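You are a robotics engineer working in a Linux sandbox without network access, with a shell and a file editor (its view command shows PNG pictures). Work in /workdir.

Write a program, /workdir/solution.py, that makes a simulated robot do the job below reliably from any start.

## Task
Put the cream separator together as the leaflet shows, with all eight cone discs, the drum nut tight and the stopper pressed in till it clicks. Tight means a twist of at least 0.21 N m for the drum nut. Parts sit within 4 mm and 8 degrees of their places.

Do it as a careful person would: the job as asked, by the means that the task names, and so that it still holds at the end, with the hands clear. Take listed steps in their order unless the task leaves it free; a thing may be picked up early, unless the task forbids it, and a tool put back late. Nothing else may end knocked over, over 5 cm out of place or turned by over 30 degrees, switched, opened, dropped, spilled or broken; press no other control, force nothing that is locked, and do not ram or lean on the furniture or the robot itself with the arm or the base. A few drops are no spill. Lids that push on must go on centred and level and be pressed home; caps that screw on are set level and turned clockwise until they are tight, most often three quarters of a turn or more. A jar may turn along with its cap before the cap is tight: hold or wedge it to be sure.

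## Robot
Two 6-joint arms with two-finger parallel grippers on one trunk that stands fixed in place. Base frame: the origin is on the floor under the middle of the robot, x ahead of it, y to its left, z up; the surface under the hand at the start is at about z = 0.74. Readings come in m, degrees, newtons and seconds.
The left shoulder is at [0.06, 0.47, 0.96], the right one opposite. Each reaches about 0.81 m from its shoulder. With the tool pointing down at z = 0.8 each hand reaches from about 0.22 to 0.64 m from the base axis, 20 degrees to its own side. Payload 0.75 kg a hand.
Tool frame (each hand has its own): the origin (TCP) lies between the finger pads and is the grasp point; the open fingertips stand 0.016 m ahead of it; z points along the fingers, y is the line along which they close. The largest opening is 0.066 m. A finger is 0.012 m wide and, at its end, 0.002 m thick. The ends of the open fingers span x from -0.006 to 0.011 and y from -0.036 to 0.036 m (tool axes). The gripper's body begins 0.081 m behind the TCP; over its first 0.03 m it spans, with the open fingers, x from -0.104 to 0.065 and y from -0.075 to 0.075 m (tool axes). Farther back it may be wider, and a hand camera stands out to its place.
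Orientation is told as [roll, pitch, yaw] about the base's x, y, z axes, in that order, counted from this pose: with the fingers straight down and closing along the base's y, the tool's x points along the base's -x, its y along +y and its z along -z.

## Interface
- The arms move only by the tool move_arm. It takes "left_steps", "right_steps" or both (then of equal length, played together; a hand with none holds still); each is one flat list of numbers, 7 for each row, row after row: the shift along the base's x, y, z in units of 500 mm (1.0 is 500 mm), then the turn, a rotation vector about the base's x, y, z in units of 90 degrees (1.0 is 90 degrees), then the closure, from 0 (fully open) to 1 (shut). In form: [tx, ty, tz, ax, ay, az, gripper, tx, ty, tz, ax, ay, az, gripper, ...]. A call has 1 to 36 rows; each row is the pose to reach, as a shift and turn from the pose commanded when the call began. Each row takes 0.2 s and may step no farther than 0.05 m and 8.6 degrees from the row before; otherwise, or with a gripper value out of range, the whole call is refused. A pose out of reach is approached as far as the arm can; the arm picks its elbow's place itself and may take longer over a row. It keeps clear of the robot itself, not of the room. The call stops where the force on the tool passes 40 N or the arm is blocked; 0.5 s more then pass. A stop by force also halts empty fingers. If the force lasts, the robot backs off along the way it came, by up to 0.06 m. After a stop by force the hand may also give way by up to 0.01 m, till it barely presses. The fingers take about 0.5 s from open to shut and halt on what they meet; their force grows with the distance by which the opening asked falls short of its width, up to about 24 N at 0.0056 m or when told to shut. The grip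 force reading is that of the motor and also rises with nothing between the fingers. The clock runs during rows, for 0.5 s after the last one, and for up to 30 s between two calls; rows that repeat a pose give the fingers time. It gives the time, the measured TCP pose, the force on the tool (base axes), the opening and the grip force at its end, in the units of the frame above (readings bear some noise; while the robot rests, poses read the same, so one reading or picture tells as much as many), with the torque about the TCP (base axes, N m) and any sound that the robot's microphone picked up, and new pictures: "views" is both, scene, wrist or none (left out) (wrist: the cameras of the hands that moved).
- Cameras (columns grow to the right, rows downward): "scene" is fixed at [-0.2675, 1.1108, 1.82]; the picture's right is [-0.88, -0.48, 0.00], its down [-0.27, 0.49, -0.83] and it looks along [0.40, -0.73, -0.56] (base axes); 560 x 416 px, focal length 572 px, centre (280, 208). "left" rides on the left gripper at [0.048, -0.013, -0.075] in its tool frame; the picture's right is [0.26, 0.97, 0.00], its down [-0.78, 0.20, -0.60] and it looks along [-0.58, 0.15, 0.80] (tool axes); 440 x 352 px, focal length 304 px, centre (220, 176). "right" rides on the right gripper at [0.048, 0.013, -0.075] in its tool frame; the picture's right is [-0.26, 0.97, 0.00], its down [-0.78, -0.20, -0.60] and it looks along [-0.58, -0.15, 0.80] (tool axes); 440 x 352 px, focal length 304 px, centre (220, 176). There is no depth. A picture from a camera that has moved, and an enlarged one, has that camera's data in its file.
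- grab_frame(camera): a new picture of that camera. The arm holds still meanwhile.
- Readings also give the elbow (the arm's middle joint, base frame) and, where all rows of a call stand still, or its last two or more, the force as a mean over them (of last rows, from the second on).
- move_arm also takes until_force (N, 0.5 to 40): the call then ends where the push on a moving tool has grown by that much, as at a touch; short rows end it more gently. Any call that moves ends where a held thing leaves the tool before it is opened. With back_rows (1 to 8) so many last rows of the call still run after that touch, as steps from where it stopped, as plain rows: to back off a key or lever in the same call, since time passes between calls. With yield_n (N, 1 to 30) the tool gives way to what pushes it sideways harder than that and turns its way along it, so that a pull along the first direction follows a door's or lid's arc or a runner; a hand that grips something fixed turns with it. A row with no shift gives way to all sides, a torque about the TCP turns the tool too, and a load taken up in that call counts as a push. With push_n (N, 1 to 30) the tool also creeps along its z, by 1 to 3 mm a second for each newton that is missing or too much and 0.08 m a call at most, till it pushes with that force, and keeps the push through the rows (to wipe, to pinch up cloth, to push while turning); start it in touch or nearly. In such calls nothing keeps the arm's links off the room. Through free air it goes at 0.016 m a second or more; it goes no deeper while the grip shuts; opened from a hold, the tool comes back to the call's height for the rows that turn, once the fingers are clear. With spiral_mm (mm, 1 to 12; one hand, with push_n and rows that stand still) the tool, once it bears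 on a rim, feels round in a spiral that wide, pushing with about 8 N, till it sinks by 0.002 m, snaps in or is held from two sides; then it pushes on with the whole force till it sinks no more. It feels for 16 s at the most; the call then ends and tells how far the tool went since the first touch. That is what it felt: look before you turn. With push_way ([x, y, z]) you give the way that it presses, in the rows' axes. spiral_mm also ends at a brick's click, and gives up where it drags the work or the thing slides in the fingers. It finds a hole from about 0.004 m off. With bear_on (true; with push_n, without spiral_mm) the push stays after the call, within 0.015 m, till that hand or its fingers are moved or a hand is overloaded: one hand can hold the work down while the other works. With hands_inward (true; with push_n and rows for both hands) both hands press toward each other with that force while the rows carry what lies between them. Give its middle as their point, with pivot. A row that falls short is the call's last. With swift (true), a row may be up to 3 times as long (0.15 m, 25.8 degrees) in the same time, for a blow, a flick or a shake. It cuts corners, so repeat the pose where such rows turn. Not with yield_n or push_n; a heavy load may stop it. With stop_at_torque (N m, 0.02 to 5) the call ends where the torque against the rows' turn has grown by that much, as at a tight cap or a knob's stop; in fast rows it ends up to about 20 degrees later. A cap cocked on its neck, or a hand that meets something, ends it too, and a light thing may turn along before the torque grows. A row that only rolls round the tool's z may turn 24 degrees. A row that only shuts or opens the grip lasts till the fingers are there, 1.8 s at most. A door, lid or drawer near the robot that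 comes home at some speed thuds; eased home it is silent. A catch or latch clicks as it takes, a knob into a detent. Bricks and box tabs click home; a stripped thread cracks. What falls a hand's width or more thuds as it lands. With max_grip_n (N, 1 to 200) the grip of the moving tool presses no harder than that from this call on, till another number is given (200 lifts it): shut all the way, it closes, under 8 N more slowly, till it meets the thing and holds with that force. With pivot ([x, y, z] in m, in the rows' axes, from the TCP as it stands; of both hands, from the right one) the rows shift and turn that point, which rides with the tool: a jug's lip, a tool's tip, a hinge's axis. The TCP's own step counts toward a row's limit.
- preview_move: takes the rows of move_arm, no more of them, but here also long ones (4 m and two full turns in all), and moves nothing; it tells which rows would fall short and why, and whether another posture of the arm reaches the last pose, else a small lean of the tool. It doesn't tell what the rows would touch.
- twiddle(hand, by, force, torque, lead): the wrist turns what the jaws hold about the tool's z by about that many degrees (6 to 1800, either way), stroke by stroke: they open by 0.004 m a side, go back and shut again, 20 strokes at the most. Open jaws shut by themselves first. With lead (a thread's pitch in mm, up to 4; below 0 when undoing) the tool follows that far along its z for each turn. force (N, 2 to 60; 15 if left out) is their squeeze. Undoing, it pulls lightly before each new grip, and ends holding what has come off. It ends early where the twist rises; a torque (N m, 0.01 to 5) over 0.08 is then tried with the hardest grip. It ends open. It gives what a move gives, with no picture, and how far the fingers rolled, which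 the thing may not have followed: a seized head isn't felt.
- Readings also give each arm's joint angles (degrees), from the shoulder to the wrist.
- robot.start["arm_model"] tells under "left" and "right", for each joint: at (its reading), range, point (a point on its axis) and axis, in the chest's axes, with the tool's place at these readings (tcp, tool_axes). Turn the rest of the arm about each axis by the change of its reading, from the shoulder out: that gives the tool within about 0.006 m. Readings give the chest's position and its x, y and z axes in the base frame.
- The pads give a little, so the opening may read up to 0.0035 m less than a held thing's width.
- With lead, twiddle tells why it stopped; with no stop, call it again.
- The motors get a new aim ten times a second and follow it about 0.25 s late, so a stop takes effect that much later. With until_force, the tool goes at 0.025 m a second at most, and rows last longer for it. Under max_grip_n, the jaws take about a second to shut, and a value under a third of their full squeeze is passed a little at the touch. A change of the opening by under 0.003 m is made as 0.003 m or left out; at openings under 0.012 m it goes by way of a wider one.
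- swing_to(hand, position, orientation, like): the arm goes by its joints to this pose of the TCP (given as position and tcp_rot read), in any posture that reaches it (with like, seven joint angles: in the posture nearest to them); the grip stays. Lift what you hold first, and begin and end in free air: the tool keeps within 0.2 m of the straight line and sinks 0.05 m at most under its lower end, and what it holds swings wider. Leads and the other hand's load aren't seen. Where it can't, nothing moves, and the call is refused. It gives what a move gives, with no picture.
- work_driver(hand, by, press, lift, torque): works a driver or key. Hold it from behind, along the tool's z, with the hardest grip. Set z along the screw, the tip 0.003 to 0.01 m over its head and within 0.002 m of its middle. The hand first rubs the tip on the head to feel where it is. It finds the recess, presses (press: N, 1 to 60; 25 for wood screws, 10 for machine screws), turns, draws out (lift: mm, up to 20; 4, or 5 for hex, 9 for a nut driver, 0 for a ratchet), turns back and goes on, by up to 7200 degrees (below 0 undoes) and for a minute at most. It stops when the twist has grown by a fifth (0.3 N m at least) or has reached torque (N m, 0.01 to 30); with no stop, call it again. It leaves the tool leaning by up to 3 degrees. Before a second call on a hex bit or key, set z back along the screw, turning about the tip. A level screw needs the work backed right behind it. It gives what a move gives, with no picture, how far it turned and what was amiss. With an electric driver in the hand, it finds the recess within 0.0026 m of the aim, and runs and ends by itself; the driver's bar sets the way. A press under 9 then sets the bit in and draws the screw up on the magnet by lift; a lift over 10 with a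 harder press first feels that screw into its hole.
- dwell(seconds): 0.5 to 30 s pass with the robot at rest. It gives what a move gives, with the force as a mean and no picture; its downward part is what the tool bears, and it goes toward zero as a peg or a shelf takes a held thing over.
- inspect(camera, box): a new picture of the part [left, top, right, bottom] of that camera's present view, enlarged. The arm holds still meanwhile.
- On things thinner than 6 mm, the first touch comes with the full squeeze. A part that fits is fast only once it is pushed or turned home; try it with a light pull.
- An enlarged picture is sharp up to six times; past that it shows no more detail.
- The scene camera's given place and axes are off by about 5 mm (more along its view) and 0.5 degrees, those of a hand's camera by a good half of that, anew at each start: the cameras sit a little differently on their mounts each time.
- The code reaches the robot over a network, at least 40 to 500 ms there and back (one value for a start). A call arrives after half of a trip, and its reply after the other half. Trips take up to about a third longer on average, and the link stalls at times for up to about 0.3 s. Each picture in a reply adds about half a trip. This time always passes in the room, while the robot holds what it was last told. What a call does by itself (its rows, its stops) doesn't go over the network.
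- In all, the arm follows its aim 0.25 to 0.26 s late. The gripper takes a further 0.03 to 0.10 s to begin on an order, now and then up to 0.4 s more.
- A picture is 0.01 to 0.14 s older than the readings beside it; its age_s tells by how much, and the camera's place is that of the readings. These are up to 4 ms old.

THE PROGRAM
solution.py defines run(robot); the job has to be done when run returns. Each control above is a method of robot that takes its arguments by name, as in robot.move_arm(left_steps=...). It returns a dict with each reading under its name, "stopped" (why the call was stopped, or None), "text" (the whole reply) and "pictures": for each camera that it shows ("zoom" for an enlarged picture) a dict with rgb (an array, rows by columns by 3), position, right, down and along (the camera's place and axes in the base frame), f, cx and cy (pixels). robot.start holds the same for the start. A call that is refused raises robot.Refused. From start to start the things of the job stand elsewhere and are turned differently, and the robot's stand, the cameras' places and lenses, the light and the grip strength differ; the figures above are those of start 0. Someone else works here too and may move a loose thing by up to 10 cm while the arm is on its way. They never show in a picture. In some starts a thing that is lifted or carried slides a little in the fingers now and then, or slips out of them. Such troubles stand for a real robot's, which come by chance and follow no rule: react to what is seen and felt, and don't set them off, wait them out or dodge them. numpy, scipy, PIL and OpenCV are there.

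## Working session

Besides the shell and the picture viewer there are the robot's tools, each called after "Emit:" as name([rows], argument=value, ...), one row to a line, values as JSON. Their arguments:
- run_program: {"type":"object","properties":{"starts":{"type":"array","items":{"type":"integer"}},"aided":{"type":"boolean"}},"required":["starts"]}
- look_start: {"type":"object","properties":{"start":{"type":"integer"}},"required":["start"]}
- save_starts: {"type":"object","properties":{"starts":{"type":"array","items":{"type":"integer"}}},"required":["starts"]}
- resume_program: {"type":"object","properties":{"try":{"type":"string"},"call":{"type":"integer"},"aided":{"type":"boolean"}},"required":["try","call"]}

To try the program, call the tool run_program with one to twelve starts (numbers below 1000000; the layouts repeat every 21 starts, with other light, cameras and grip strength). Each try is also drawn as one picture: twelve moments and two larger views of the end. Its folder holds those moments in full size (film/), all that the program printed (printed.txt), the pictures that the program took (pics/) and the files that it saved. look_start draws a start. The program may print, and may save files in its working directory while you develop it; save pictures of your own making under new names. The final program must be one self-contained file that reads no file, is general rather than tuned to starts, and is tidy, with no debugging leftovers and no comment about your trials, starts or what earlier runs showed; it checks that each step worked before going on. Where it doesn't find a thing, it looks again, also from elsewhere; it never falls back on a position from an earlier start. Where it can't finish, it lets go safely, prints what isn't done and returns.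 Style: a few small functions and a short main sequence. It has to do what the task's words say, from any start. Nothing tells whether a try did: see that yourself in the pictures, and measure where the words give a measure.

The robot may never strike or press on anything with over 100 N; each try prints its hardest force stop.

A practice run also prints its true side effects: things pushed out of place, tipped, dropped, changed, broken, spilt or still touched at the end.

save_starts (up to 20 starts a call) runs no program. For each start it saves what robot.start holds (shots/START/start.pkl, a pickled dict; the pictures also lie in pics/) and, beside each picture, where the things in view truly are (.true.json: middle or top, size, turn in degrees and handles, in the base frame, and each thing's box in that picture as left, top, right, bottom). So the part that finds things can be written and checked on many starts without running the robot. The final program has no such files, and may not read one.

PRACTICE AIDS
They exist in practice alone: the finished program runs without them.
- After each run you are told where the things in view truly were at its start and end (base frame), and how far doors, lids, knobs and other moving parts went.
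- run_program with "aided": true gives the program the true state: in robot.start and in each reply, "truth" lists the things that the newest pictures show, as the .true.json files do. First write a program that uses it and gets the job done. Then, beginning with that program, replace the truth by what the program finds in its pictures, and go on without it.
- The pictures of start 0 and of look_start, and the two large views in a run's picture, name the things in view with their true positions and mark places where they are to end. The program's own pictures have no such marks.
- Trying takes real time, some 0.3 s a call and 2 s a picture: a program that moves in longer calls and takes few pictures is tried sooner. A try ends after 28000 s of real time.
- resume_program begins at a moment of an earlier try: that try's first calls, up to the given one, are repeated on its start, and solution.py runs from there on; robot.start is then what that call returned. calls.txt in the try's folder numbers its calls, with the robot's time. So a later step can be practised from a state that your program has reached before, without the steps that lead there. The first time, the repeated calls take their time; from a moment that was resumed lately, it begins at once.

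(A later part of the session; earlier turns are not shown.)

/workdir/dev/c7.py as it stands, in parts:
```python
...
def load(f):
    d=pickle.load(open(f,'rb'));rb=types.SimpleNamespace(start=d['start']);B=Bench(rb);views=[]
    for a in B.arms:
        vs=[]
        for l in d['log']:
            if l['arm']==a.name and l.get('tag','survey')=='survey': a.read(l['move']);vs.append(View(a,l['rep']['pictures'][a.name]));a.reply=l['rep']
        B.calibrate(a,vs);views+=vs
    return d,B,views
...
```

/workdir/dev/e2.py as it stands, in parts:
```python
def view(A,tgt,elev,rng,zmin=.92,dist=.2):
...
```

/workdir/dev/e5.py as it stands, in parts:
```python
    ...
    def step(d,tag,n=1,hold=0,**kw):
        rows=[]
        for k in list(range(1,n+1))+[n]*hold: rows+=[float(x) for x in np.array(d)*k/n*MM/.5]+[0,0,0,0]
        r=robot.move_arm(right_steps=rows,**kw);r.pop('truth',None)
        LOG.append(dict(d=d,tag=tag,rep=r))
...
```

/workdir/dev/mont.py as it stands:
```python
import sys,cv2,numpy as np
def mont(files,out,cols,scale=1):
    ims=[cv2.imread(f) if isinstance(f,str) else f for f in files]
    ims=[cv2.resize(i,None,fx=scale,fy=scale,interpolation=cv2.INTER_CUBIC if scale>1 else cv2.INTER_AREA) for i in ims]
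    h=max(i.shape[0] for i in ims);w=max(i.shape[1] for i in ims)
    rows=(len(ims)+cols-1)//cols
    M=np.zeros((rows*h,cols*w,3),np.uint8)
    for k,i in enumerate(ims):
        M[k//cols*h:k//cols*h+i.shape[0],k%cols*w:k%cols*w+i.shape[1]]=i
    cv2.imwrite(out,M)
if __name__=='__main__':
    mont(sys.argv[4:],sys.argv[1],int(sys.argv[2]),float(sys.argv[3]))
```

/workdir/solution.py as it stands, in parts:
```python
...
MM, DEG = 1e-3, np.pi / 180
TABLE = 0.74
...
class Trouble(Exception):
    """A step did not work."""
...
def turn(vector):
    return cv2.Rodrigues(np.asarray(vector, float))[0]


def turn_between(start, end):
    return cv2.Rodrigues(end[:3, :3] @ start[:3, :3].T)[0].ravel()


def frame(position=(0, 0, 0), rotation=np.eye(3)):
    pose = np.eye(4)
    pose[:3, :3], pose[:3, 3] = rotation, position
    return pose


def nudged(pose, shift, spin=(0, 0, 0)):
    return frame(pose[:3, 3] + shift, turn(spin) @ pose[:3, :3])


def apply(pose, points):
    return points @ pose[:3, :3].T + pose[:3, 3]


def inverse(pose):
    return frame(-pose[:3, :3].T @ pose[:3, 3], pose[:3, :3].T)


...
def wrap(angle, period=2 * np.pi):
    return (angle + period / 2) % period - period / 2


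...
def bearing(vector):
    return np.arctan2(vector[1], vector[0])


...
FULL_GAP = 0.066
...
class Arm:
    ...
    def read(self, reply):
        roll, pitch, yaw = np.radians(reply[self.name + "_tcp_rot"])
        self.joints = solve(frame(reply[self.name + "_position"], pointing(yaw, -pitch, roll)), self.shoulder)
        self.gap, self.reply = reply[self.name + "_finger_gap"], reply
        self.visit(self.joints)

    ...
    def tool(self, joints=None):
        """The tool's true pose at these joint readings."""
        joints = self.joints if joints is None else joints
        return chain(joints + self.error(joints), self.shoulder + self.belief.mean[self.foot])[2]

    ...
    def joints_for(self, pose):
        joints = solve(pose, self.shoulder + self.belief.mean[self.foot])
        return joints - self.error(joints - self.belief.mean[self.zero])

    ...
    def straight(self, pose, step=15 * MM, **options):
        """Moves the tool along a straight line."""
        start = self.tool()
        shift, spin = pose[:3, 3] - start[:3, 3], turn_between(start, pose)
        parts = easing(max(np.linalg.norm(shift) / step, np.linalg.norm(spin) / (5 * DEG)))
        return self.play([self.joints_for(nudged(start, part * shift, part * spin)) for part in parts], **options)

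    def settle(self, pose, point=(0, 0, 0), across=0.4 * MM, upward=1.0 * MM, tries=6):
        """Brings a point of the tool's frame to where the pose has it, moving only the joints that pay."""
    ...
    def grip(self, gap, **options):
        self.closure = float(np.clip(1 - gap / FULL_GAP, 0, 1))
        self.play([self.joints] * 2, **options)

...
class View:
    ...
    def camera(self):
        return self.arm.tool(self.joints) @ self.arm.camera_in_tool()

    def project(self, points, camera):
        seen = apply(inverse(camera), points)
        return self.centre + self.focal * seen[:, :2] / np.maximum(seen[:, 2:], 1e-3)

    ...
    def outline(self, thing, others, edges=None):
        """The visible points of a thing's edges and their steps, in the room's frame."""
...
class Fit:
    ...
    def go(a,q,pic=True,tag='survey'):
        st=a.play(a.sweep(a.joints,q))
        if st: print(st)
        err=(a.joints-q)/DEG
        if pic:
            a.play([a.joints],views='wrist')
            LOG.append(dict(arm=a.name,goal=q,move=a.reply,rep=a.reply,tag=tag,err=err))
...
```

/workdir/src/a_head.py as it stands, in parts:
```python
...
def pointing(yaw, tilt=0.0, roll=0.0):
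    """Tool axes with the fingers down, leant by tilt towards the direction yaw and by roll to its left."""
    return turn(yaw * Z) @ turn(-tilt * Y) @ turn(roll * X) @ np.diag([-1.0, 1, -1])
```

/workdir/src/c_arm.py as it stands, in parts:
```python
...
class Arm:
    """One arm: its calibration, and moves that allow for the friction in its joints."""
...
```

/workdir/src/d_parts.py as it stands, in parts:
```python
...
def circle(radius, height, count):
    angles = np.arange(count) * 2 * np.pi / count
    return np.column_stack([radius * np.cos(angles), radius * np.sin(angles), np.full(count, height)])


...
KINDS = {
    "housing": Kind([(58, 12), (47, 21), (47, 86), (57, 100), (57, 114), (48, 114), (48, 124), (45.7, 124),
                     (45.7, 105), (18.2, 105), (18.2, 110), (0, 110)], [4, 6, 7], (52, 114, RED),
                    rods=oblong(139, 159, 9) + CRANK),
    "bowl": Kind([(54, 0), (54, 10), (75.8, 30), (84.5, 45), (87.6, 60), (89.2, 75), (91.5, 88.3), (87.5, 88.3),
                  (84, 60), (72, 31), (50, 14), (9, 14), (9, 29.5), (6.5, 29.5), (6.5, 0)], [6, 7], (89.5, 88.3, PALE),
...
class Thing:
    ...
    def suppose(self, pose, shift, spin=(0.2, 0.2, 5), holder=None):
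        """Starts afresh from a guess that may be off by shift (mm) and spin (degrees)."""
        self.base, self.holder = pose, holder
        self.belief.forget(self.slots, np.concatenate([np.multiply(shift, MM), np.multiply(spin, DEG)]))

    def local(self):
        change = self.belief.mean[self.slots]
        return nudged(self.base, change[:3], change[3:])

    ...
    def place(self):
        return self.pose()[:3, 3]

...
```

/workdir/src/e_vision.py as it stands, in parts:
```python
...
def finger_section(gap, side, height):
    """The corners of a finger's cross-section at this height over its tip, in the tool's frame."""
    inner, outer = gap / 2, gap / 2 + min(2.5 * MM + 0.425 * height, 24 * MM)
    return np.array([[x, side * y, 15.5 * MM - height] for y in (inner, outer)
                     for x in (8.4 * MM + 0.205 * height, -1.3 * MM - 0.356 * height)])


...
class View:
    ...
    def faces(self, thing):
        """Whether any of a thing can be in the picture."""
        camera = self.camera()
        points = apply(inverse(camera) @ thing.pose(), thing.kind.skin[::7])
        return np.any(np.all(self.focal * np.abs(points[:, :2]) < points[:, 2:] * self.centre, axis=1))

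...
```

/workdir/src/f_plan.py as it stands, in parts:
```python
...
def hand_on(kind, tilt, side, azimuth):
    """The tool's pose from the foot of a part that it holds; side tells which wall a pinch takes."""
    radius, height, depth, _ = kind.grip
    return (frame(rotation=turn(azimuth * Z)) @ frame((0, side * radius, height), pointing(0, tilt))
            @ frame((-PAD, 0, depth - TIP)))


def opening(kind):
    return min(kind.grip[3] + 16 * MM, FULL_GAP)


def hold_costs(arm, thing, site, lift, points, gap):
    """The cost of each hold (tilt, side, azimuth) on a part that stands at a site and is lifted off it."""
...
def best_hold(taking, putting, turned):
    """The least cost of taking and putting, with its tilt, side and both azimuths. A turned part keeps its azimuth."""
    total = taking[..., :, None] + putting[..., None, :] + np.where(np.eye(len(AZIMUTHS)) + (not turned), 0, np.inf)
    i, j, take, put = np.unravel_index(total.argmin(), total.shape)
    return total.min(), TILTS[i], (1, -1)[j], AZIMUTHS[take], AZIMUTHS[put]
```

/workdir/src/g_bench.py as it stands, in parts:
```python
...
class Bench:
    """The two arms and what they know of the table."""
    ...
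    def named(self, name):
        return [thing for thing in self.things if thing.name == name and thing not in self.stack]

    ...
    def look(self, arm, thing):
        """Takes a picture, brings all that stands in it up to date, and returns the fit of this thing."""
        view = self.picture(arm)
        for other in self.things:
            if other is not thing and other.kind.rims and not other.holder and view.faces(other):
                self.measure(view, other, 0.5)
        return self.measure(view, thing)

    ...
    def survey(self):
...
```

View /workdir/dev/m.png

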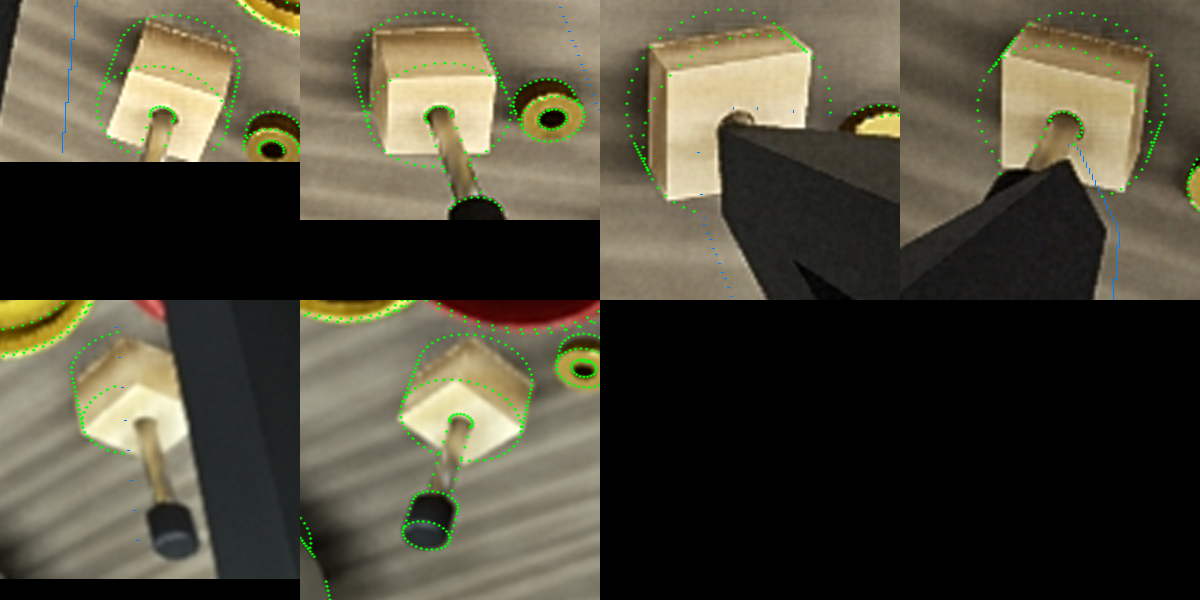

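```bash
cd /workdir; cat > src/h_work.py <<'E'


# ---------------------------------------------------------------- handling

@dataclass
class Step:
    """Where a part goes. Heights are those of its foot over the table, in mm."""
    name: str
    seat: float
    gates: tuple        # where a close fit begins on the way down
    release: float = 0  # where it is let go, if the fingers cannot follow it to its seat
    yaw: float = None   # of its pipe, from the crank's side


STEPS = [Step("drum base", 110, (125,)), Step("sealing ring", 118, (), 132.5), Step("disc carrier", 118, (189,)),
         *[Step("cone disc", 120.2 + 2.2 * i, (189, 160), 138) for i in range(8)],
         Step("necked disc", 138, (189, 160)), Step("drum hood", 121, (150, 133)), Step("drum nut", 196, (205,)),
         Step("skim milk spout", 114, (140, 124), yaw=128), Step("cream spout", 186, (193,), yaw=-128),
         Step("float chamber", 211.5, (219,)), Step("float", 224, ()), Step("bowl", 245.3, (253,)),
         Step("stopper", 255, (275,))]


@dataclass
class Hold:
    """How an arm takes a part to a site."""
    cost: float
    tilt: float
    side: int
    taking: float
    putting: float
    arm: Arm
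    site: np.ndarray


def headroom(kind):
    """How far over its grip the hand has its fingertips well clear of a part."""
    return kind.height - kind.grip[1] + kind.grip[2] + 22 * MM


def plan(bench, thing, site, lift, turned):
    """The best hold for taking a thing straight to a site, over which it comes from so high."""
    points, holds = bench.points(without=thing), []
    for arm in bench.arms:
        taking = hold_costs(arm, thing, frame(thing.place()), headroom(thing.kind), points, opening(thing.kind))
        putting = hold_costs(arm, thing, site, lift, points, opening(thing.kind) - 6 * MM)
        holds.append(Hold(*best_hold(taking, putting, turned), arm, site))
    return min(holds, key=lambda hold: hold.cost)


def take(bench, thing, hold):
    """Grips a thing, lifts it and measures how it sits in the hand."""
    def grasp(height=0.0):
        return frame(thing.place() + height * Z) @ hand_on(kind, hold.tilt, hold.side, hold.taking)

    arm, kind = hold.arm, thing.kind
    arm.grip(FULL_GAP)
    bench.go(arm, arm.joints_for(grasp(headroom(kind))))
    thing.doubt((2, 2, 0.3))
    if not bench.look(arm, thing).good:
        raise Trouble(f"the {thing.name} is not where it was")
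    arm.grip(opening(kind))
    for height in (headroom(kind) - 16 * MM, 0):
        arm.straight(grasp(height), step=8 * MM)
        arm.settle(grasp(height), (PAD, 0, TIP), 0.7 * MM, 1.5 * MM)
    bench.look(arm, thing)
    arm.settle(grasp(), (PAD, 0, TIP), 0.7 * MM, 1.0 * MM)
    arm.grip(0)
    if abs(arm.gap - kind.grip[3] + 1.5 * MM) > 3 * MM:
        raise Trouble(f"the fingers missed the {thing.name}")
    thing.suppose(inverse(arm.tool()) @ thing.pose(), (1.5, 1.5, 1.5), (3, 3, 3), arm)
    arm.straight(nudged(arm.tool(), (headroom(kind) + 10 * MM) * Z), step=8 * MM)
    if not bench.look(arm, thing).good:
        raise Trouble(f"the {thing.name} does not sit well in the hand")


def tool_for(thing, hold, foot):
    """The tool's pose that has the held thing upright with its foot there."""
    local = thing.local()
    rotation = (hold.site @ hand_on(thing.kind, hold.tilt, hold.side, hold.putting))[:3, :3]
    rotation = turn(np.cross(rotation @ local[:3, 2], Z)) @ rotation
    return frame(foot - rotation @ local[:3, 3], rotation)


def insert(bench, thing, hold, step):
    arm, housing = hold.arm, bench.stack[0]

    def at(height):
        return tool_for(thing, hold, np.append(housing.place()[:2], TABLE + height))

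    top = max(part.place()[2] + part.kind.height for part in bench.stack) - TABLE
    bench.go(arm, arm.joints_for(at(top + 22 * MM)))
    thing.doubt((0.5, 0.5, 0.5), (1, 1, 1))
    bench.look(arm, thing)
    for height in [top + 8 * MM] + [(gate + 3) * MM for gate in step.gates]:
        arm.straight(at(height), step=6 * MM)
        arm.settle(at(height), thing.local()[:3, 3])
        bench.look(arm, thing)
        arm.settle(at(height), thing.local()[:3, 3])
    arm.straight(at((step.release or step.seat - 3) * MM), step=4 * MM)
    if step.release:
        arm.settle(at(step.release * MM), thing.local()[:3, 3])
    bench.look(arm, thing)
    pose = thing.pose()
    arm.grip(min(thing.kind.grip[3] + 10 * MM, FULL_GAP))
    thing.suppose(frame([*housing.place()[:2], TABLE + step.seat * MM], turn(bearing(pose[:3, 0]) * Z)), (1, 1, 2),
                  (1, 1, 2))
    bench.stack.append(thing)
    arm.straight(nudged(arm.tool(), (TABLE + max(top, (step.seat * MM + thing.kind.height)) + 35 * MM
                                     - arm.tool()[2, 3]) * Z), step=10 * MM)
    arm.grip(FULL_GAP)
    bench.look(arm, thing)


def assemble(bench, step):
    housing = bench.stack[0]
    thing = min(bench.named(step.name), key=lambda part: np.linalg.norm(part.place() - bench.right.shoulder))
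    spin = 0 if step.yaw is None else bearing(housing.pose()[:3, 0]) + step.yaw * DEG - bearing(thing.pose()[:3, 0])
    low = (step.release or step.seat) * MM
    site = frame([*housing.place()[:2], TABLE + low], turn(spin * Z))
    top = max(part.place()[2] + part.kind.height for part in bench.stack) - TABLE
    hold = plan(bench, thing, site, top + 22 * MM - low, step.yaw is not None)
    if hold.cost == np.inf:
        raise Trouble(f"no hold on the {thing.name}")
    take(bench, thing, hold)
    insert(bench, thing, hold, step)
E
python3 - <<'E'
s=open('/workdir/src/d_parts.py').read()
s=s.replace('''    def local(self):''','''    def doubt(self, shift, spin=(0, 0, 0)):
        """Allows for its having moved by shift (mm) and spin (degrees)."""
        self.belief.cov[self.slots, self.slots] += np.concatenate([np.multiply(shift, MM), np.multiply(spin, DEG)]) ** 2

    def local(self):''')
open('/workdir/src/d_parts.py','w').write(s)
E
cat > dev/wrap.py <<'E'

# ---- development wrapper
import pickle,time,os,sys,io
np.set_printoptions(precision=2,suppress=True,linewidth=200)
_L=open('log.txt','w');_N=[0];_T0=time.time();_VIEWS=[];_B=[None]
def log(*a): print(f'[{_N[0]}]',*a,file=_L,flush=True)
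TN={'necked top disc':'necked disc','milk float':'float','milk tank':'bowl','tank stopper':'stopper'}
class _Robot:
    def __init__(s,r): s.r=r;s.start=r.start;s.Refused=r.Refused
    def __getattr__(s,n):
        f=getattr(s.r,n)
        def g(**k):
            _N[0]+=1
            try: rep=f(**k)
            except Exception as e:
                log('REFUSED',n,e);raise
            if rep.get('stopped'): log('STOPPED',rep['stopped'])
            for key in rep:
                if 'sound' in key or 'heard' in key: log('SOUND',rep[key])
            if n!='move_arm' and n!='inspect' or any(w in rep['text'] for w in('click','thud','crack','hear','sound')) or 'spiral_mm' in k: log('TEXT',n,' | '.join(l for l in rep['text'].split('\n') if not l.startswith(('left_','right_','chest','time_s'))))
            return rep
        return g
class _P(pickle.Pickler):
    def persistent_id(s,o):
        if isinstance(o,_Robot): return ('robot',)
        if isinstance(o,Kind): return ('kind',[n for n,k in KINDS.items() if k is o][0])
        if isinstance(o,type) and o.__name__ in('Bench','Arm','Thing','Filter','Hold','Step','View','Fit'): return ('cls',o.__name__)
    def reducer_override(s,o):
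        if type(o).__name__ in('Bench','Arm','Thing','Filter','Hold','Step','View','Fit'):
            d=dict(o.__dict__)
            if 'reply' in d: d['reply']={k:v for k,v in d['reply'].items() if k!='pictures'}
            return object.__new__,(type(o),),d
        return NotImplemented
def _load(f,robot):
    class U(pickle.Unpickler):
        def persistent_load(s,p): return robot if p[0]=='robot' else KINDS[p[1]] if p[0]=='kind' else globals()[p[1]]
    return U(open(f,'rb')).load()
def checkpoint(bench,tag,extra=None):
    _P(open(f'ck_{tag}.pkl','wb')).dump((bench,_N[0],extra));log('CHECKPOINT',tag,f'{time.time()-_T0:.0f}s')
def _draw(view,things,scale=2):
    im=cv2.resize(view.rgb[...,::-1],None,fx=scale,fy=scale,interpolation=cv2.INTER_CUBIC).copy()
    for t in things:
        if not t.kind.rims or not view.faces(t): continue
        P,_=view.outline(t,things)
        for u in view.project(P,view.camera())[::2]: cv2.circle(im,tuple(int(x) for x in np.round(((u+.5)*scale-.5)*16)),14,(255,0,255) if t.holder else (0,255,0),-1,cv2.LINE_AA,4)
    return im
def _wrap(cls,name):
    def deco(w):
        f=getattr(cls,name) if cls else globals()[name]
        g=lambda *a,**k: w(f,*a,**k)
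        if cls: setattr(cls,name,g)
        else: globals()[name]=g
    return deco
def _tilt(R): return np.array([R[0,2],R[1,2]])/DEG
def _rel(bench,t):
    p=t.pose();return f'{t.name} rel {(p[:3,3]-[*bench.stack[0].place()[:2],TABLE])/MM} lean {_tilt(p)}' if bench.stack else ''
@_wrap(Bench,'measure')
def _(f,b,view,thing,*a,**k):
    fit=f(b,view,thing,*a,**k);_VIEWS.append((thing,fit));return fit
@_wrap(Bench,'look')
def _(f,b,arm,thing,*a,**k):
    _VIEWS.clear();fit=f(b,arm,thing,*a,**k)
    log('  look',arm.name,f'sup {fit.support:.2f} size {fit.size:.0f} sur {fit.surprise:.0f} ch',fit.change*[1e3,1e3,1e3,57,57,57],_rel(b,thing),'|',' '.join(f'{t.name.split()[-1][:4]}:{x.support:.2f}/{x.size:.0f}/{x.surprise:.0f}' for t,x in _VIEWS[:-1] if x.size>0 and (t in b.stack or not x.good)))
    tr=fit.view.arm.reply.get('truth')
    if tr:
        h=[t for t in tr if t['name']=='housing'];c=[t for t in tr if TN.get(t['name'],t['name'])==thing.name]
        if c:
            t=min(c,key=lambda t:np.linalg.norm(t['centre']-thing.place()));log('     truth',t['centre'],t['foot_top_z'],'yaw',t['yaw'],'tilt',t['tilt'],'est',(thing.place()+thing.pose()[:3,2]*thing.kind.height/2).round(4).tolist())
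    if DRAW: cv2.imwrite(f'look_{_N[0]:04d}.jpg',_draw(fit.view,b.things),[1,88])
    return fit
@_wrap(Arm,'settle')
def _(f,arm,pose,point=(0,0,0),*a,**k):
    e=lambda: (apply(arm.tool(),np.array(point))-apply(pose,np.array(point)))/MM
    e0=e();n=_N[0];r=f(arm,pose,point,*a,**k);log('  settle',e0,'->',e(),'rot',turn_between(pose,arm.tool())/DEG,'calls',_N[0]-n,'F',arm.reply[arm.name+'_ft_force']);return r
@_wrap(Arm,'straight')
def _(f,arm,pose,*a,**k):
    r=f(arm,pose,*a,**k);log('  straight to z',round((pose[2,3]-TABLE)/MM,1),'err',(arm.tool()[:3,3]-pose[:3,3])/MM,'F',arm.reply[arm.name+'_ft_force'],'gap',round(arm.gap/MM,1));return r
@_wrap(Arm,'grip')
def _(f,arm,gap,*a,**k):
    p=arm.tool()[:3,3];r=f(arm,gap,*a,**k);log('  grip',round(gap/MM,1),'->',round(arm.gap/MM,1),arm.reply[arm.name+'_finger_force'],'moved',(arm.tool()[:3,3]-p)/MM);return r
@_wrap(Bench,'go')
def _(f,b,arm,goal,*a,**k):
    t=time.time();r=f(b,arm,goal,*a,**k);log('  go',arm.name,(goal/DEG).round(),'err',(arm.tool()[:3,3]-arm.tool(goal)[:3,3])/MM,f'{time.time()-t:.1f}s');return r
@_wrap(None,'plan')
def _(f,*a,**k):
    t=time.time();h=f(*a,**k);log(' plan',a[1].name,a[1].place().round(3).tolist(),h.arm.name,f'cost {h.cost:.1f} tilt {h.tilt/DEG:.0f} side {h.side} az {h.taking/DEG:.0f} {h.putting/DEG:.0f} {time.time()-t:.1f}s');return h
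def devstart(robot):
    robot=_Robot(robot)
    if RESUME:
        bench,_N[0],extra=_load(RESUME,robot)
        return bench,extra
    return Bench(robot),None
E
cat > dev/r1.py <<'E'
def run(robot):
    bench,first=devstart(robot)
    if first is None:
        bench.survey();first=0
        for t in bench.things: log(t.name,t.place().round(4).tolist(),round(bearing(t.pose()[:3,0])/DEG))
    for i in range(first,LAST):
        checkpoint(bench,i,i);log('STEP',i,STEPS[i].name)
        assemble(bench,STEPS[i])
    checkpoint(bench,LAST,LAST)
E
cat > dev/mk.sh <<'E'
#!/bin/bash
# mk.sh runfile LAST [try tag]
cd /workdir
{ cat src/*.py; echo; echo "DRAW=${DRAW:-True};LAST=$2"; if [ -n "$3" ]; then echo "RESUME='$(ls -d /workdir/runs/$3*)/ck_$4.pkl'"; else echo "RESUME=None"; fi; cat dev/wrap.py dev/$1.py; } > solution.py
python3 -m py_compile solution.py
[ -n "$3" ] && grep -h "CHECKPOINT $4 " runs/$3*/log.txt; ls -d runs/$3* | tail -1
E
chmod +x dev/mk.sh; dev/mk.sh r1 1
```

```text
runs/009_start0
```

Emit:
run_program(starts=[0], aided=true)

```text
start 0: the program ran to its end; ended at 225 s after 111 calls; force stops 0; side effects: none; picture: runs/010_start0/film.png
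truly, at the start (base frame, m): drum base middle [0.257, -0.197, 0.787], turned -101.0 degrees; sealing ring middle [0.329, -0.301, 0.754], turned -83.0 degrees; disc carrier middle [0.436, -0.054, 0.769], turned -20.0 degrees; cone disc middle [0.239, 0.172, 0.771], turned -88.0 degrees; cone disc middle [0.243, 0.086, 0.771], turned -88.0 degrees; cone disc middle [0.246, 0.0, 0.771], turned -88.0 degrees; cone disc middle [0.25, -0.086, 0.771], turned -88.0 degrees; cone disc middle [0.325, 0.175, 0.771], turned -88.0 degrees; cone disc middle [0.329, 0.089, 0.771], turned -88.0 degrees; cone disc middle [0.332, 0.003, 0.771], turned -88.0 degrees; cone disc middle [0.336, -0.083, 0.771], turned -88.0 degrees; necked top disc middle [0.615, -0.008, 0.759], turned -7.0 degrees; drum hood middle [0.486, 0.125, 0.777], turned -179.0 degrees; skim milk spout middle [0.352, -0.483, 0.779], turned 139.0 degrees; cream spout middle [0.707, -0.306, 0.756], turned 31.0 degrees; float chamber middle [0.38, -0.819, 0.76], turned -28.0 degrees
truly, at the end (base frame, m): drum base middle [0.476, -0.248, 0.907], turned -148.0 degrees; sealing ring middle [0.329, -0.301, 0.754], turned -83.0 degrees; disc carrier middle [0.436, -0.054, 0.769], turned -20.0 degrees; cone disc middle [0.239, 0.172, 0.771], turned -88.0 degrees; cone disc middle [0.243, 0.086, 0.771], turned -88.0 degrees; cone disc middle [0.246, 0.0, 0.771], turned -88.0 degrees; cone disc middle [0.25, -0.086, 0.771], turned -88.0 degrees; cone disc middle [0.325, 0.175, 0.771], turned -88.0 degrees; cone disc middle [0.329, 0.089, 0.771], turned -88.0 degrees; cone disc middle [0.332, 0.003, 0.771], turned -88.0 degrees; cone disc middle [0.336, -0.083, 0.771], turned -88.0 degrees; necked top disc middle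 [0.615, -0.008, 0.759], turned -7.0 degrees; drum hood middle [0.486, 0.125, 0.777], turned -179.0 degrees; skim milk spout middle [0.352, -0.483, 0.779], turned 139.0 degrees; cream spout middle [0.707, -0.306, 0.756], turned 31.0 degrees; float chamber middle [0.38, -0.819, 0.76], turned -28.0 degrees
```

```bash
cd /workdir; cat runs/010_start0/log.txt | cut -c1-260; ls runs/010_start0
```

```text
[2]   go right [ 70. -12. 111.  -0.  97.   0.] err [ 0.82 -0.83  4.5 ] 2.7s
[4]   go right [ 44. -12. 111.  -0.  97.  -0.] err [-2.64  1.38  1.3 ] 0.7s
[6]   go right [ 18. -12. 111.   0.  97.   0.] err [-1.35 -1.76 -1.4 ] 0.7s
[8]   go right [ -8. -12. 111.  -0.  97.  -0.] err [-1.16 -0.5  -3.1 ] 0.6s
[10]   go right [-34. -12. 111.  -0.  97.  -0.] err [-0.27  1.11  1.6 ] 0.6s
[12]   go right [-28.  30.  52.   0.  98.   0.] err [-2.67 -0.76 -8.1 ] 0.9s
[14]   go right [-6. 30. 52.  0. 98. -0.] err [ 1.64 -1.54  1.1 ] 0.7s
[16]   go right [16. 30. 52.  0. 98. -0.] err [2.77 0.38 5.3 ] 0.7s
[18]   go right [38. 30. 52.  0. 98. -0.] err [ 1.09 -0.83  0.7 ] 0.7s
[20]   go right [60. 30. 52.  0. 98. -0.] err [-1.1  -0.71  0.6 ] 0.6s
[22]   go right [ 45.  23.  70.   0.  58. 150.] err [-1.15  2.15 -8.2 ] 1.5s
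[24]   go right [ 20.  23.  70.  -0.  58. 150.] err [ 0.88  1.95 -0.8 ] 0.7s
[26]   go right [ -5.  23.  70.  -0.  58. 150.] err [-0.83 -1.22  1.2 ] 0.8s
[29]   go left [-15. -12. 111.  -0.  97.  -0.] err [ 1.28  2.12 -0.1 ] 2.2s
[31]   go left [-42. -12. 111.  -0.  97.  -0.] err [-0.45  0.29 -0.7 ] 0.6s
[33]   go left [-70. -12. 111.   0.  97.  -0.] err [-1.18  1.63 -0.1 ] 0.6s
[35]   go left [-70.  30.  52.   0.  98.  -0.] err [ 0.49 -0.55 -9.1 ] 0.9s
[37]   go left [-50.  30.  52.   0.  98.  -0.] err [-1.29 -1.78  3.5 ] 0.6s
[39]   go left [-30.  30.  52.   0.  98.  -0.] err [-0.61  1.6  -0.1 ] 0.6s
[41]   go left [-10.  30.  52.   0.  98.   0.] err [ 0.9  -0.48  1.3 ] 0.6s
[43]   go left [ -25.   18.   76.   -0.   56. -150.] err [ 0.23  1.84 -1.9 ] 1.3s
[45]   go left [ -50.   18.   76.   -0.   56. -150.] err [-0.13  0.72 -0.4 ] 0.8s
[46] housing [0.4743, -0.2502, 0.74] 0
[46] bowl [0.6449, -0.623, 0.7395] 0
[46] skim milk spout [0.3806, -0.5076, 0.7401] 139
[46] cream spout [0.6867, -0.3209, 0.7397] 31
[46] float chamber [0.3798, -0.8208, 0.7399] 0
[46] drum base [0.2573, -0.1968, 0.7398] 0
[46] drum hood [0.487, 0.1253, 0.7393] 0
[46] sealing ring [0.33, -0.3008, 0.7519] 0
[46] bar [0.3299, -0.3004, 0.74] -173
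[46] disc carrier [0.4378, -0.0544, 0.7401] 0
[46] necked disc [0.6168, -0.008, 0.7397] 0
[46] cone disc [0.2507, -0.0859, 0.7623] 0
[46] peg [0.2506, -0.0857, 0.74] 0
[46] cone disc [0.3363, -0.0824, 0.7626] 0
[46] peg [0.3364, -0.0824, 0.74] 0
[46] cone disc [0.3329, 0.0034, 0.7626] 0
[46] peg [0.333, 0.0034, 0.74] 0
[46] cone disc [0.2399, 0.1719, 0.7621] 0
[46] peg [0.24, 0.172, 0.74] 0
[46] cone disc [0.3255, 0.1756, 0.7623] 0
[46] peg [0.3255, 0.1756, 0.74] 0
[46] cone disc [0.247, -0.0001, 0.7622] 0
[46] peg [0.247, -0.0002, 0.74] 0
[46] cone disc [0.3294, 0.0896, 0.7624] 0
[46] peg [0.3294, 0.0895, 0.74] 0
[46] cone disc [0.2435, 0.0854, 0.7623] 0
[46] peg [0.2435, 0.0853, 0.74] 0
[46] float [0.5248, -0.024, 0.7397] 0
[46] stopper [0.5556, -0.4214, 0.7445] 0
[46] block [0.5556, -0.4214, 0.74] 0
[46] drum nut [0.5921, -0.1524, 0.7399] 0
[46] CHECKPOINT 0 63s
[46] STEP 0 drum base
[46]  plan drum base [0.257, -0.197, 0.74] right cost 0.2 tilt 0 side 1 az 72 24 0.5s
[47]   grip 66.0 -> 66.0 0.1 moved [-2.98  0.3  -0.33]
[49]   go right [ 54.   7. 119.   0.  53. -18.] err [ 0.73 -4.04 -1.84] 2.7s
[50]   look right sup 0.66 size 905 sur 1 ch [ 0.27  0.34 -0.13  0.3  -0.12  0.38] drum base rel [-216.79   53.56   -0.2 ] lean [-0.2  -0.11] | peg:0.45/63/0 disc:0.45/109/2 peg:0.48/55/0 disc:0.48/130/0
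[50]      truth [0.257, -0.197, 0.787] [0.74, 0.835] yaw -101.0 tilt 0 est [0.2572, -0.1967, 0.7873]
[51]   grip 29.8 -> 30.0 0.1 moved [-0.5  -0.29 -0.39]
[52]   straight to z 116.3 err [-0.37 -0.71 -0.04] F [1.0, 0.3, 4.1] gap 30.0
[58]   settle [-0.43 -0.72 -0.03] -> [0.56 0.53 0.44] rot [ 0.46 -0.53 -0.04] calls 6 F [5.4, 5.7, -3.0]
[59]   straight to z 78.3 err [-1.45 -1.22  1.29] F [0.9, 0.9, 4.1] gap 30.0
[65]   settle [-1.44 -1.22  1.29] -> [-0.16 -1.28  0.48] rot [ 0.11 -0.37 -0.11] calls 6 F [3.1, 4.9, -4.8]
[66]   look right sup 0.63 size 846 sur 0 ch [ 0.08  0.05 -0.03  0.11 -0.02  0.47] drum base rel [-216.76   53.58   -0.2 ] lean [-0.2  -0.12] | disc:0.45/194/0
[66]      truth [0.257, -0.197, 0.787] [0.74, 0.835] yaw -101.0 tilt 0 est [0.2572, -0.1967, 0.7873]
[72]   settle [-0.2  -1.16  0.64] -> [ 0.5  -1.4   0.53] rot [ 0.32 -0.76 -0.13] calls 6 F [3.0, 5.5, -3.5]
[73]   grip 0.0 -> 13.1 24.0 moved [-0.3 -0.3  0. ]
[74]   straight to z 142.9 err [ 0.85  0.4  -3.05] F [0.2, -0.2, -8.9] gap 13.1
[75]   look right sup 0.74 size 555 sur 0 ch [ 0.51 -0.08  0.01 -0.08  0.15 -0.05] drum base rel [-215.46   53.21   61.12] lean [0.17 0.56] | hous:0.62/120/0
[75]      truth [0.258, -0.197, 0.848] [0.8, 0.896] yaw -101.0 tilt 1 est [0.2587, -0.1966, 0.8486]
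[76]   go right [28. 23. 77. -0. 80.  4.] err [-0.25  3.73 -2.59] 2.3s
[77]   look right sup 0.66 size 551 sur 0 ch [-0.01 -0.13  0.1  -0.19 -0.21  0.21] drum base rel [ -0.31   2.93 142.96] lean [-0.21  0.51] | hous:0.70/152/0 disc:0.17/69/0
[77]      truth [0.473, -0.247, 0.93] [0.882, 0.978] yaw -149.0 tilt 0 est [0.4735, -0.2468, 0.9305]
[78]   straight to z 210.9 err [-0.49 -1.06 -0.77] F [1.2, 2.0, 2.6] gap 13.1
[84]   settle [-0.44 -1.27 -0.77] -> [ 1.45 -1.17  1.42] rot [-0.15 -0.04 -0.17] calls 6 F [-10.6, -5.1, -3.8]
[85]   look right sup 0.65 size 553 sur 0 ch [ 0.02 -0.06  0.05 -0.   -0.03 -0.  ] drum base rel [  1.55  -1.14 133.44] lean [-0.13  0.12] | hous:0.68/192/0 disc:0.05/87/0
[85]      truth [0.475, -0.251, 0.921] [0.873, 0.968] yaw -149.0 tilt 0 est [0.4755, -0.2512, 0.9209]
[91]   settle [ 1.55 -1.14  1.54] -> [0.69 0.46 0.45] rot [0.03 0.49 0.14] calls 6 F [-10.5, -5.1, -3.7]
[92]   straight to z 206.9 err [ 1.58 -0.86  0.13] F [14.2, 6.3, 0.0] gap 13.1
[98]   settle [ 1.76 -1.03  0.12] -> [ 1.22 -0.47  0.5 ] rot [ 0.13 -0.45 -0.05] calls 6 F [7.4, 4.0, -1.9]
[99]   look right sup 0.64 size 553 sur 1 ch [ 0.02 -0.13  0.08 -0.04 -0.03 -0.  ] drum base rel [  1.48  -0.68 128.69] lean [-0.53 -0.03] | hous:0.74/220/0 disc:0.02/82/0
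[99]      truth [0.474, -0.251, 0.916] [0.868, 0.963] yaw -149.0 tilt 0 est [0.475, -0.2509, 0.9162]
[105]   settle [ 1.48 -0.68  0.69] -> [ 0.72 -0.55 -0.03] rot [ 0.12 -0.49 -0.04] calls 6 F [9.7, 4.9, -1.5]
[106]   straight to z 185.9 err [ 3.14  2.52 12.66] F [7.3, 2.6, 12.8] gap 13.0
[107]   look right sup 0.21 size 557 sur 8 ch [ 0.13 -0.23 -0.34  0.65 -0.29  0.45] drum base rel [  5.76   3.62 119.5 ] lean [-1.89 -0.84] | hous:0.67/244/0 disc:0.14/120/0
[107]      truth [0.476, -0.248, 0.907] [0.857, 0.957] yaw -148.0 tilt 3 est [0.4782, -0.2472, 0.907]
[108]   grip 23.8 -> 24.0 0.0 moved [0.2 0.2 0.1]
[109]   straight to z 240.0 err [-1.7  -1.35 -7.24] F [-1.1, 0.3, -5.2] gap 24.0
[110]   grip 66.0 -> 65.6 0.0 moved [-0.4  0.1  1.4]
[111]   look right sup 0.29 size 873 sur 11 ch [ 2.14  1.8   3.99  0.28 -0.76 -0.01] drum base rel [  0.04   0.11 110.  ] lean [0. 0.] | hous:0.51/514/0
[111]      truth [0.476, -0.248, 0.907] [0.857, 0.957] yaw -148.0 tilt 3 est [0.474, -0.2502, 0.8975]
[111] CHECKPOINT 1 105s
calls.txt
ck_0.pkl
ck_1.pkl
film
film.png
log.txt
look_0050.jpg
look_0066.jpg
look_0075.jpg
look_0077.jpg
look_0085.jpg
look_0099.jpg
look_0107.jpg
look_0111.jpg
pics
printed.txt
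solution.py
```

```bash
cd /workdir/runs/010_start0; python3 ../../dev/mont.py ../../dev/m.png 2 .7 look_0050.jpg look_0085.jpg look_0107.jpg look_0111.jpg
```

```text
(no output)
```

View /workdir/dev/m.png

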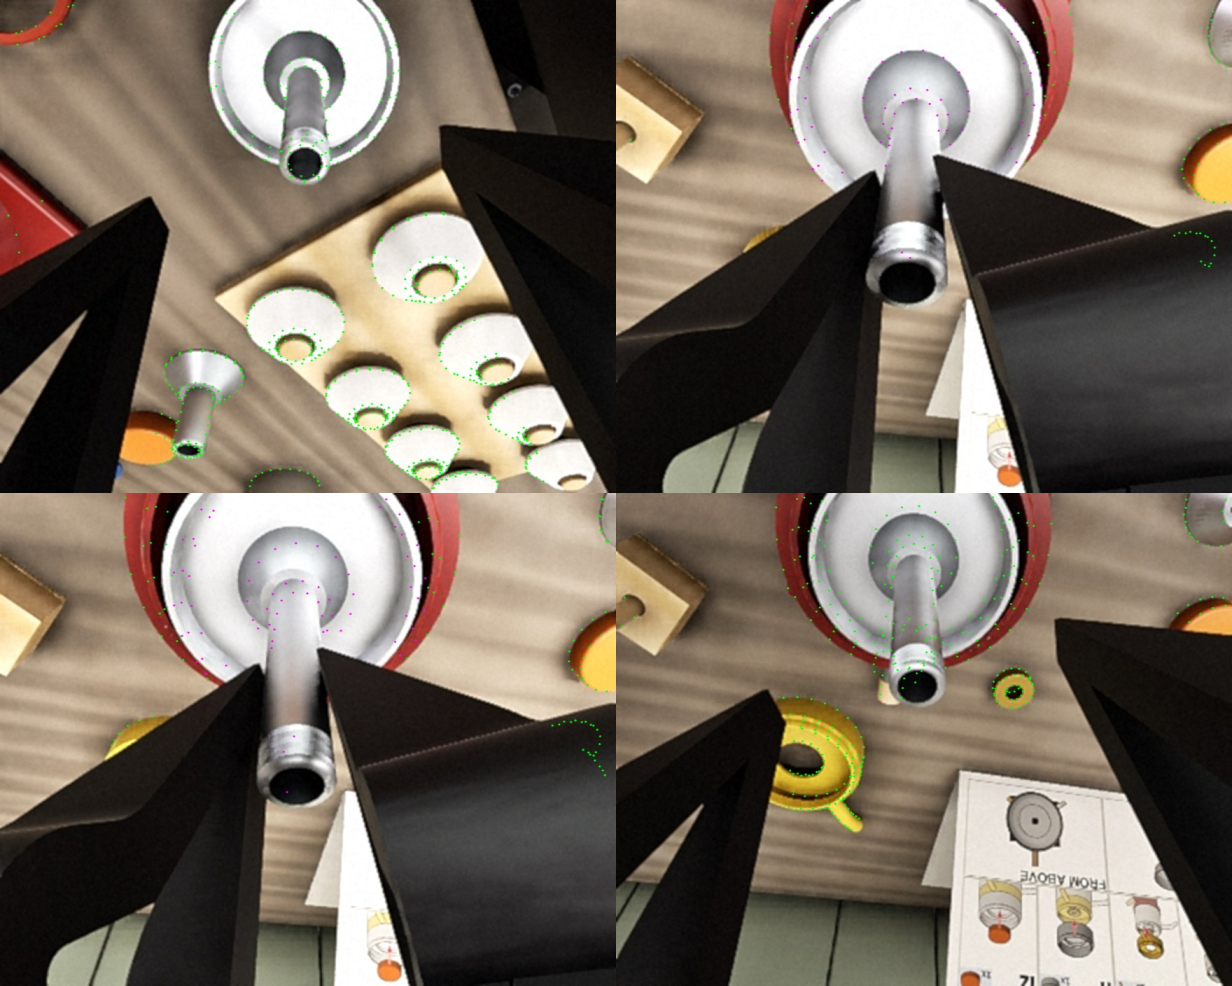

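```bash
cd /workdir; sed -i 's/gap \/ 2 + min(2.5 \* MM + 0.425 \* height, 24 \* MM)/gap \/ 2 + 2.5 * MM + 0.425 * height/' src/e_vision.py; cat > dev/r2.py <<'E'
def run(robot):
    bench,first=devstart(robot);arm=bench.right
    arm.play([arm.joints])
    f=Arm.play
    def play(a,path,**k):
        q,l=a.joints,a.lead;r=f(a,path,**k)
        if len(path)==1: log('     step',(path[0]-q)/DEG,'lead',l/DEG,'got',(a.joints-q)/DEG)
        return r
    Arm.play=play
    H=bench.stack[0].place()
    bench.go(arm,arm.joints_for(frame(H+[0,0,.33],pointing(24*DEG))))
    for z in(.31,.30,.28,.26):
        P=frame(H+[0,0,z],pointing(24*DEG))
        arm.straight(P,step=6*MM)
        for i in range(2): arm.play([arm.joints])
        arm.settle(P,(0,0,.08))
E
dev/mk.sh r2 1 010 0
```

```text
[46] CHECKPOINT 0 63s
runs/010_start0
```

Emit:
resume_program(try="010_start0", call=46)

```text
start 0: the program ran to its end; ended at 155 s after 39 calls; force stops 0; side effects: none; picture: runs/011_start0/film.png
truly, at the start (base frame, m): drum base middle [0.257, -0.197, 0.787], turned -101.0 degrees; sealing ring middle [0.329, -0.301, 0.754], turned -83.0 degrees; disc carrier middle [0.436, -0.054, 0.769], turned -20.0 degrees; cone disc middle [0.239, 0.172, 0.771], turned -88.0 degrees; cone disc middle [0.243, 0.086, 0.771], turned -88.0 degrees; cone disc middle [0.246, 0.0, 0.771], turned -88.0 degrees; cone disc middle [0.25, -0.086, 0.771], turned -88.0 degrees; cone disc middle [0.325, 0.175, 0.771], turned -88.0 degrees; cone disc middle [0.329, 0.089, 0.771], turned -88.0 degrees; cone disc middle [0.332, 0.003, 0.771], turned -88.0 degrees; cone disc middle [0.336, -0.083, 0.771], turned -88.0 degrees; necked top disc middle [0.615, -0.008, 0.759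], turned -7.0 degrees; drum hood middle [0.486, 0.125, 0.777], turned -179.0 degrees; skim milk spout middle [0.352, -0.483, 0.779], turned 139.0 degrees; cream spout middle [0.707, -0.306, 0.756], turned 31.0 degrees; float chamber middle [0.38, -0.819, 0.76], turned -28.0 degrees
truly, at the end (base frame, m): drum base middle [0.257, -0.197, 0.787], turned -101.0 degrees; sealing ring middle [0.329, -0.301, 0.754], turned -83.0 degrees; disc carrier middle [0.436, -0.054, 0.769], turned -20.0 degrees; cone disc middle [0.239, 0.172, 0.771], turned -88.0 degrees; cone disc middle [0.243, 0.086, 0.771], turned -88.0 degrees; cone disc middle [0.246, 0.0, 0.771], turned -88.0 degrees; cone disc middle [0.25, -0.086, 0.771], turned -88.0 degrees; cone disc middle [0.325, 0.175, 0.771], turned -88.0 degrees; cone disc middle [0.329, 0.089, 0.771], turned -88.0 degrees; cone disc middle [0.332, 0.003, 0.771], turned -88.0 degrees; cone disc middle [0.336, -0.083, 0.771], turned -88.0 degrees; necked top disc middle [0.615, -0.008, 0.759], turned -7.0 degrees; drum hood middle [0.486, 0.125, 0.777], turned -179.0 degrees; skim milk spout middle [0.352, -0.483, 0.779], turned 139.0 degrees; cream spout middle [0.707, -0.306, 0.756], turned 31.0 degrees; float chamber middle [0.38, -0.819, 0.76], turned -28.0 degrees
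```

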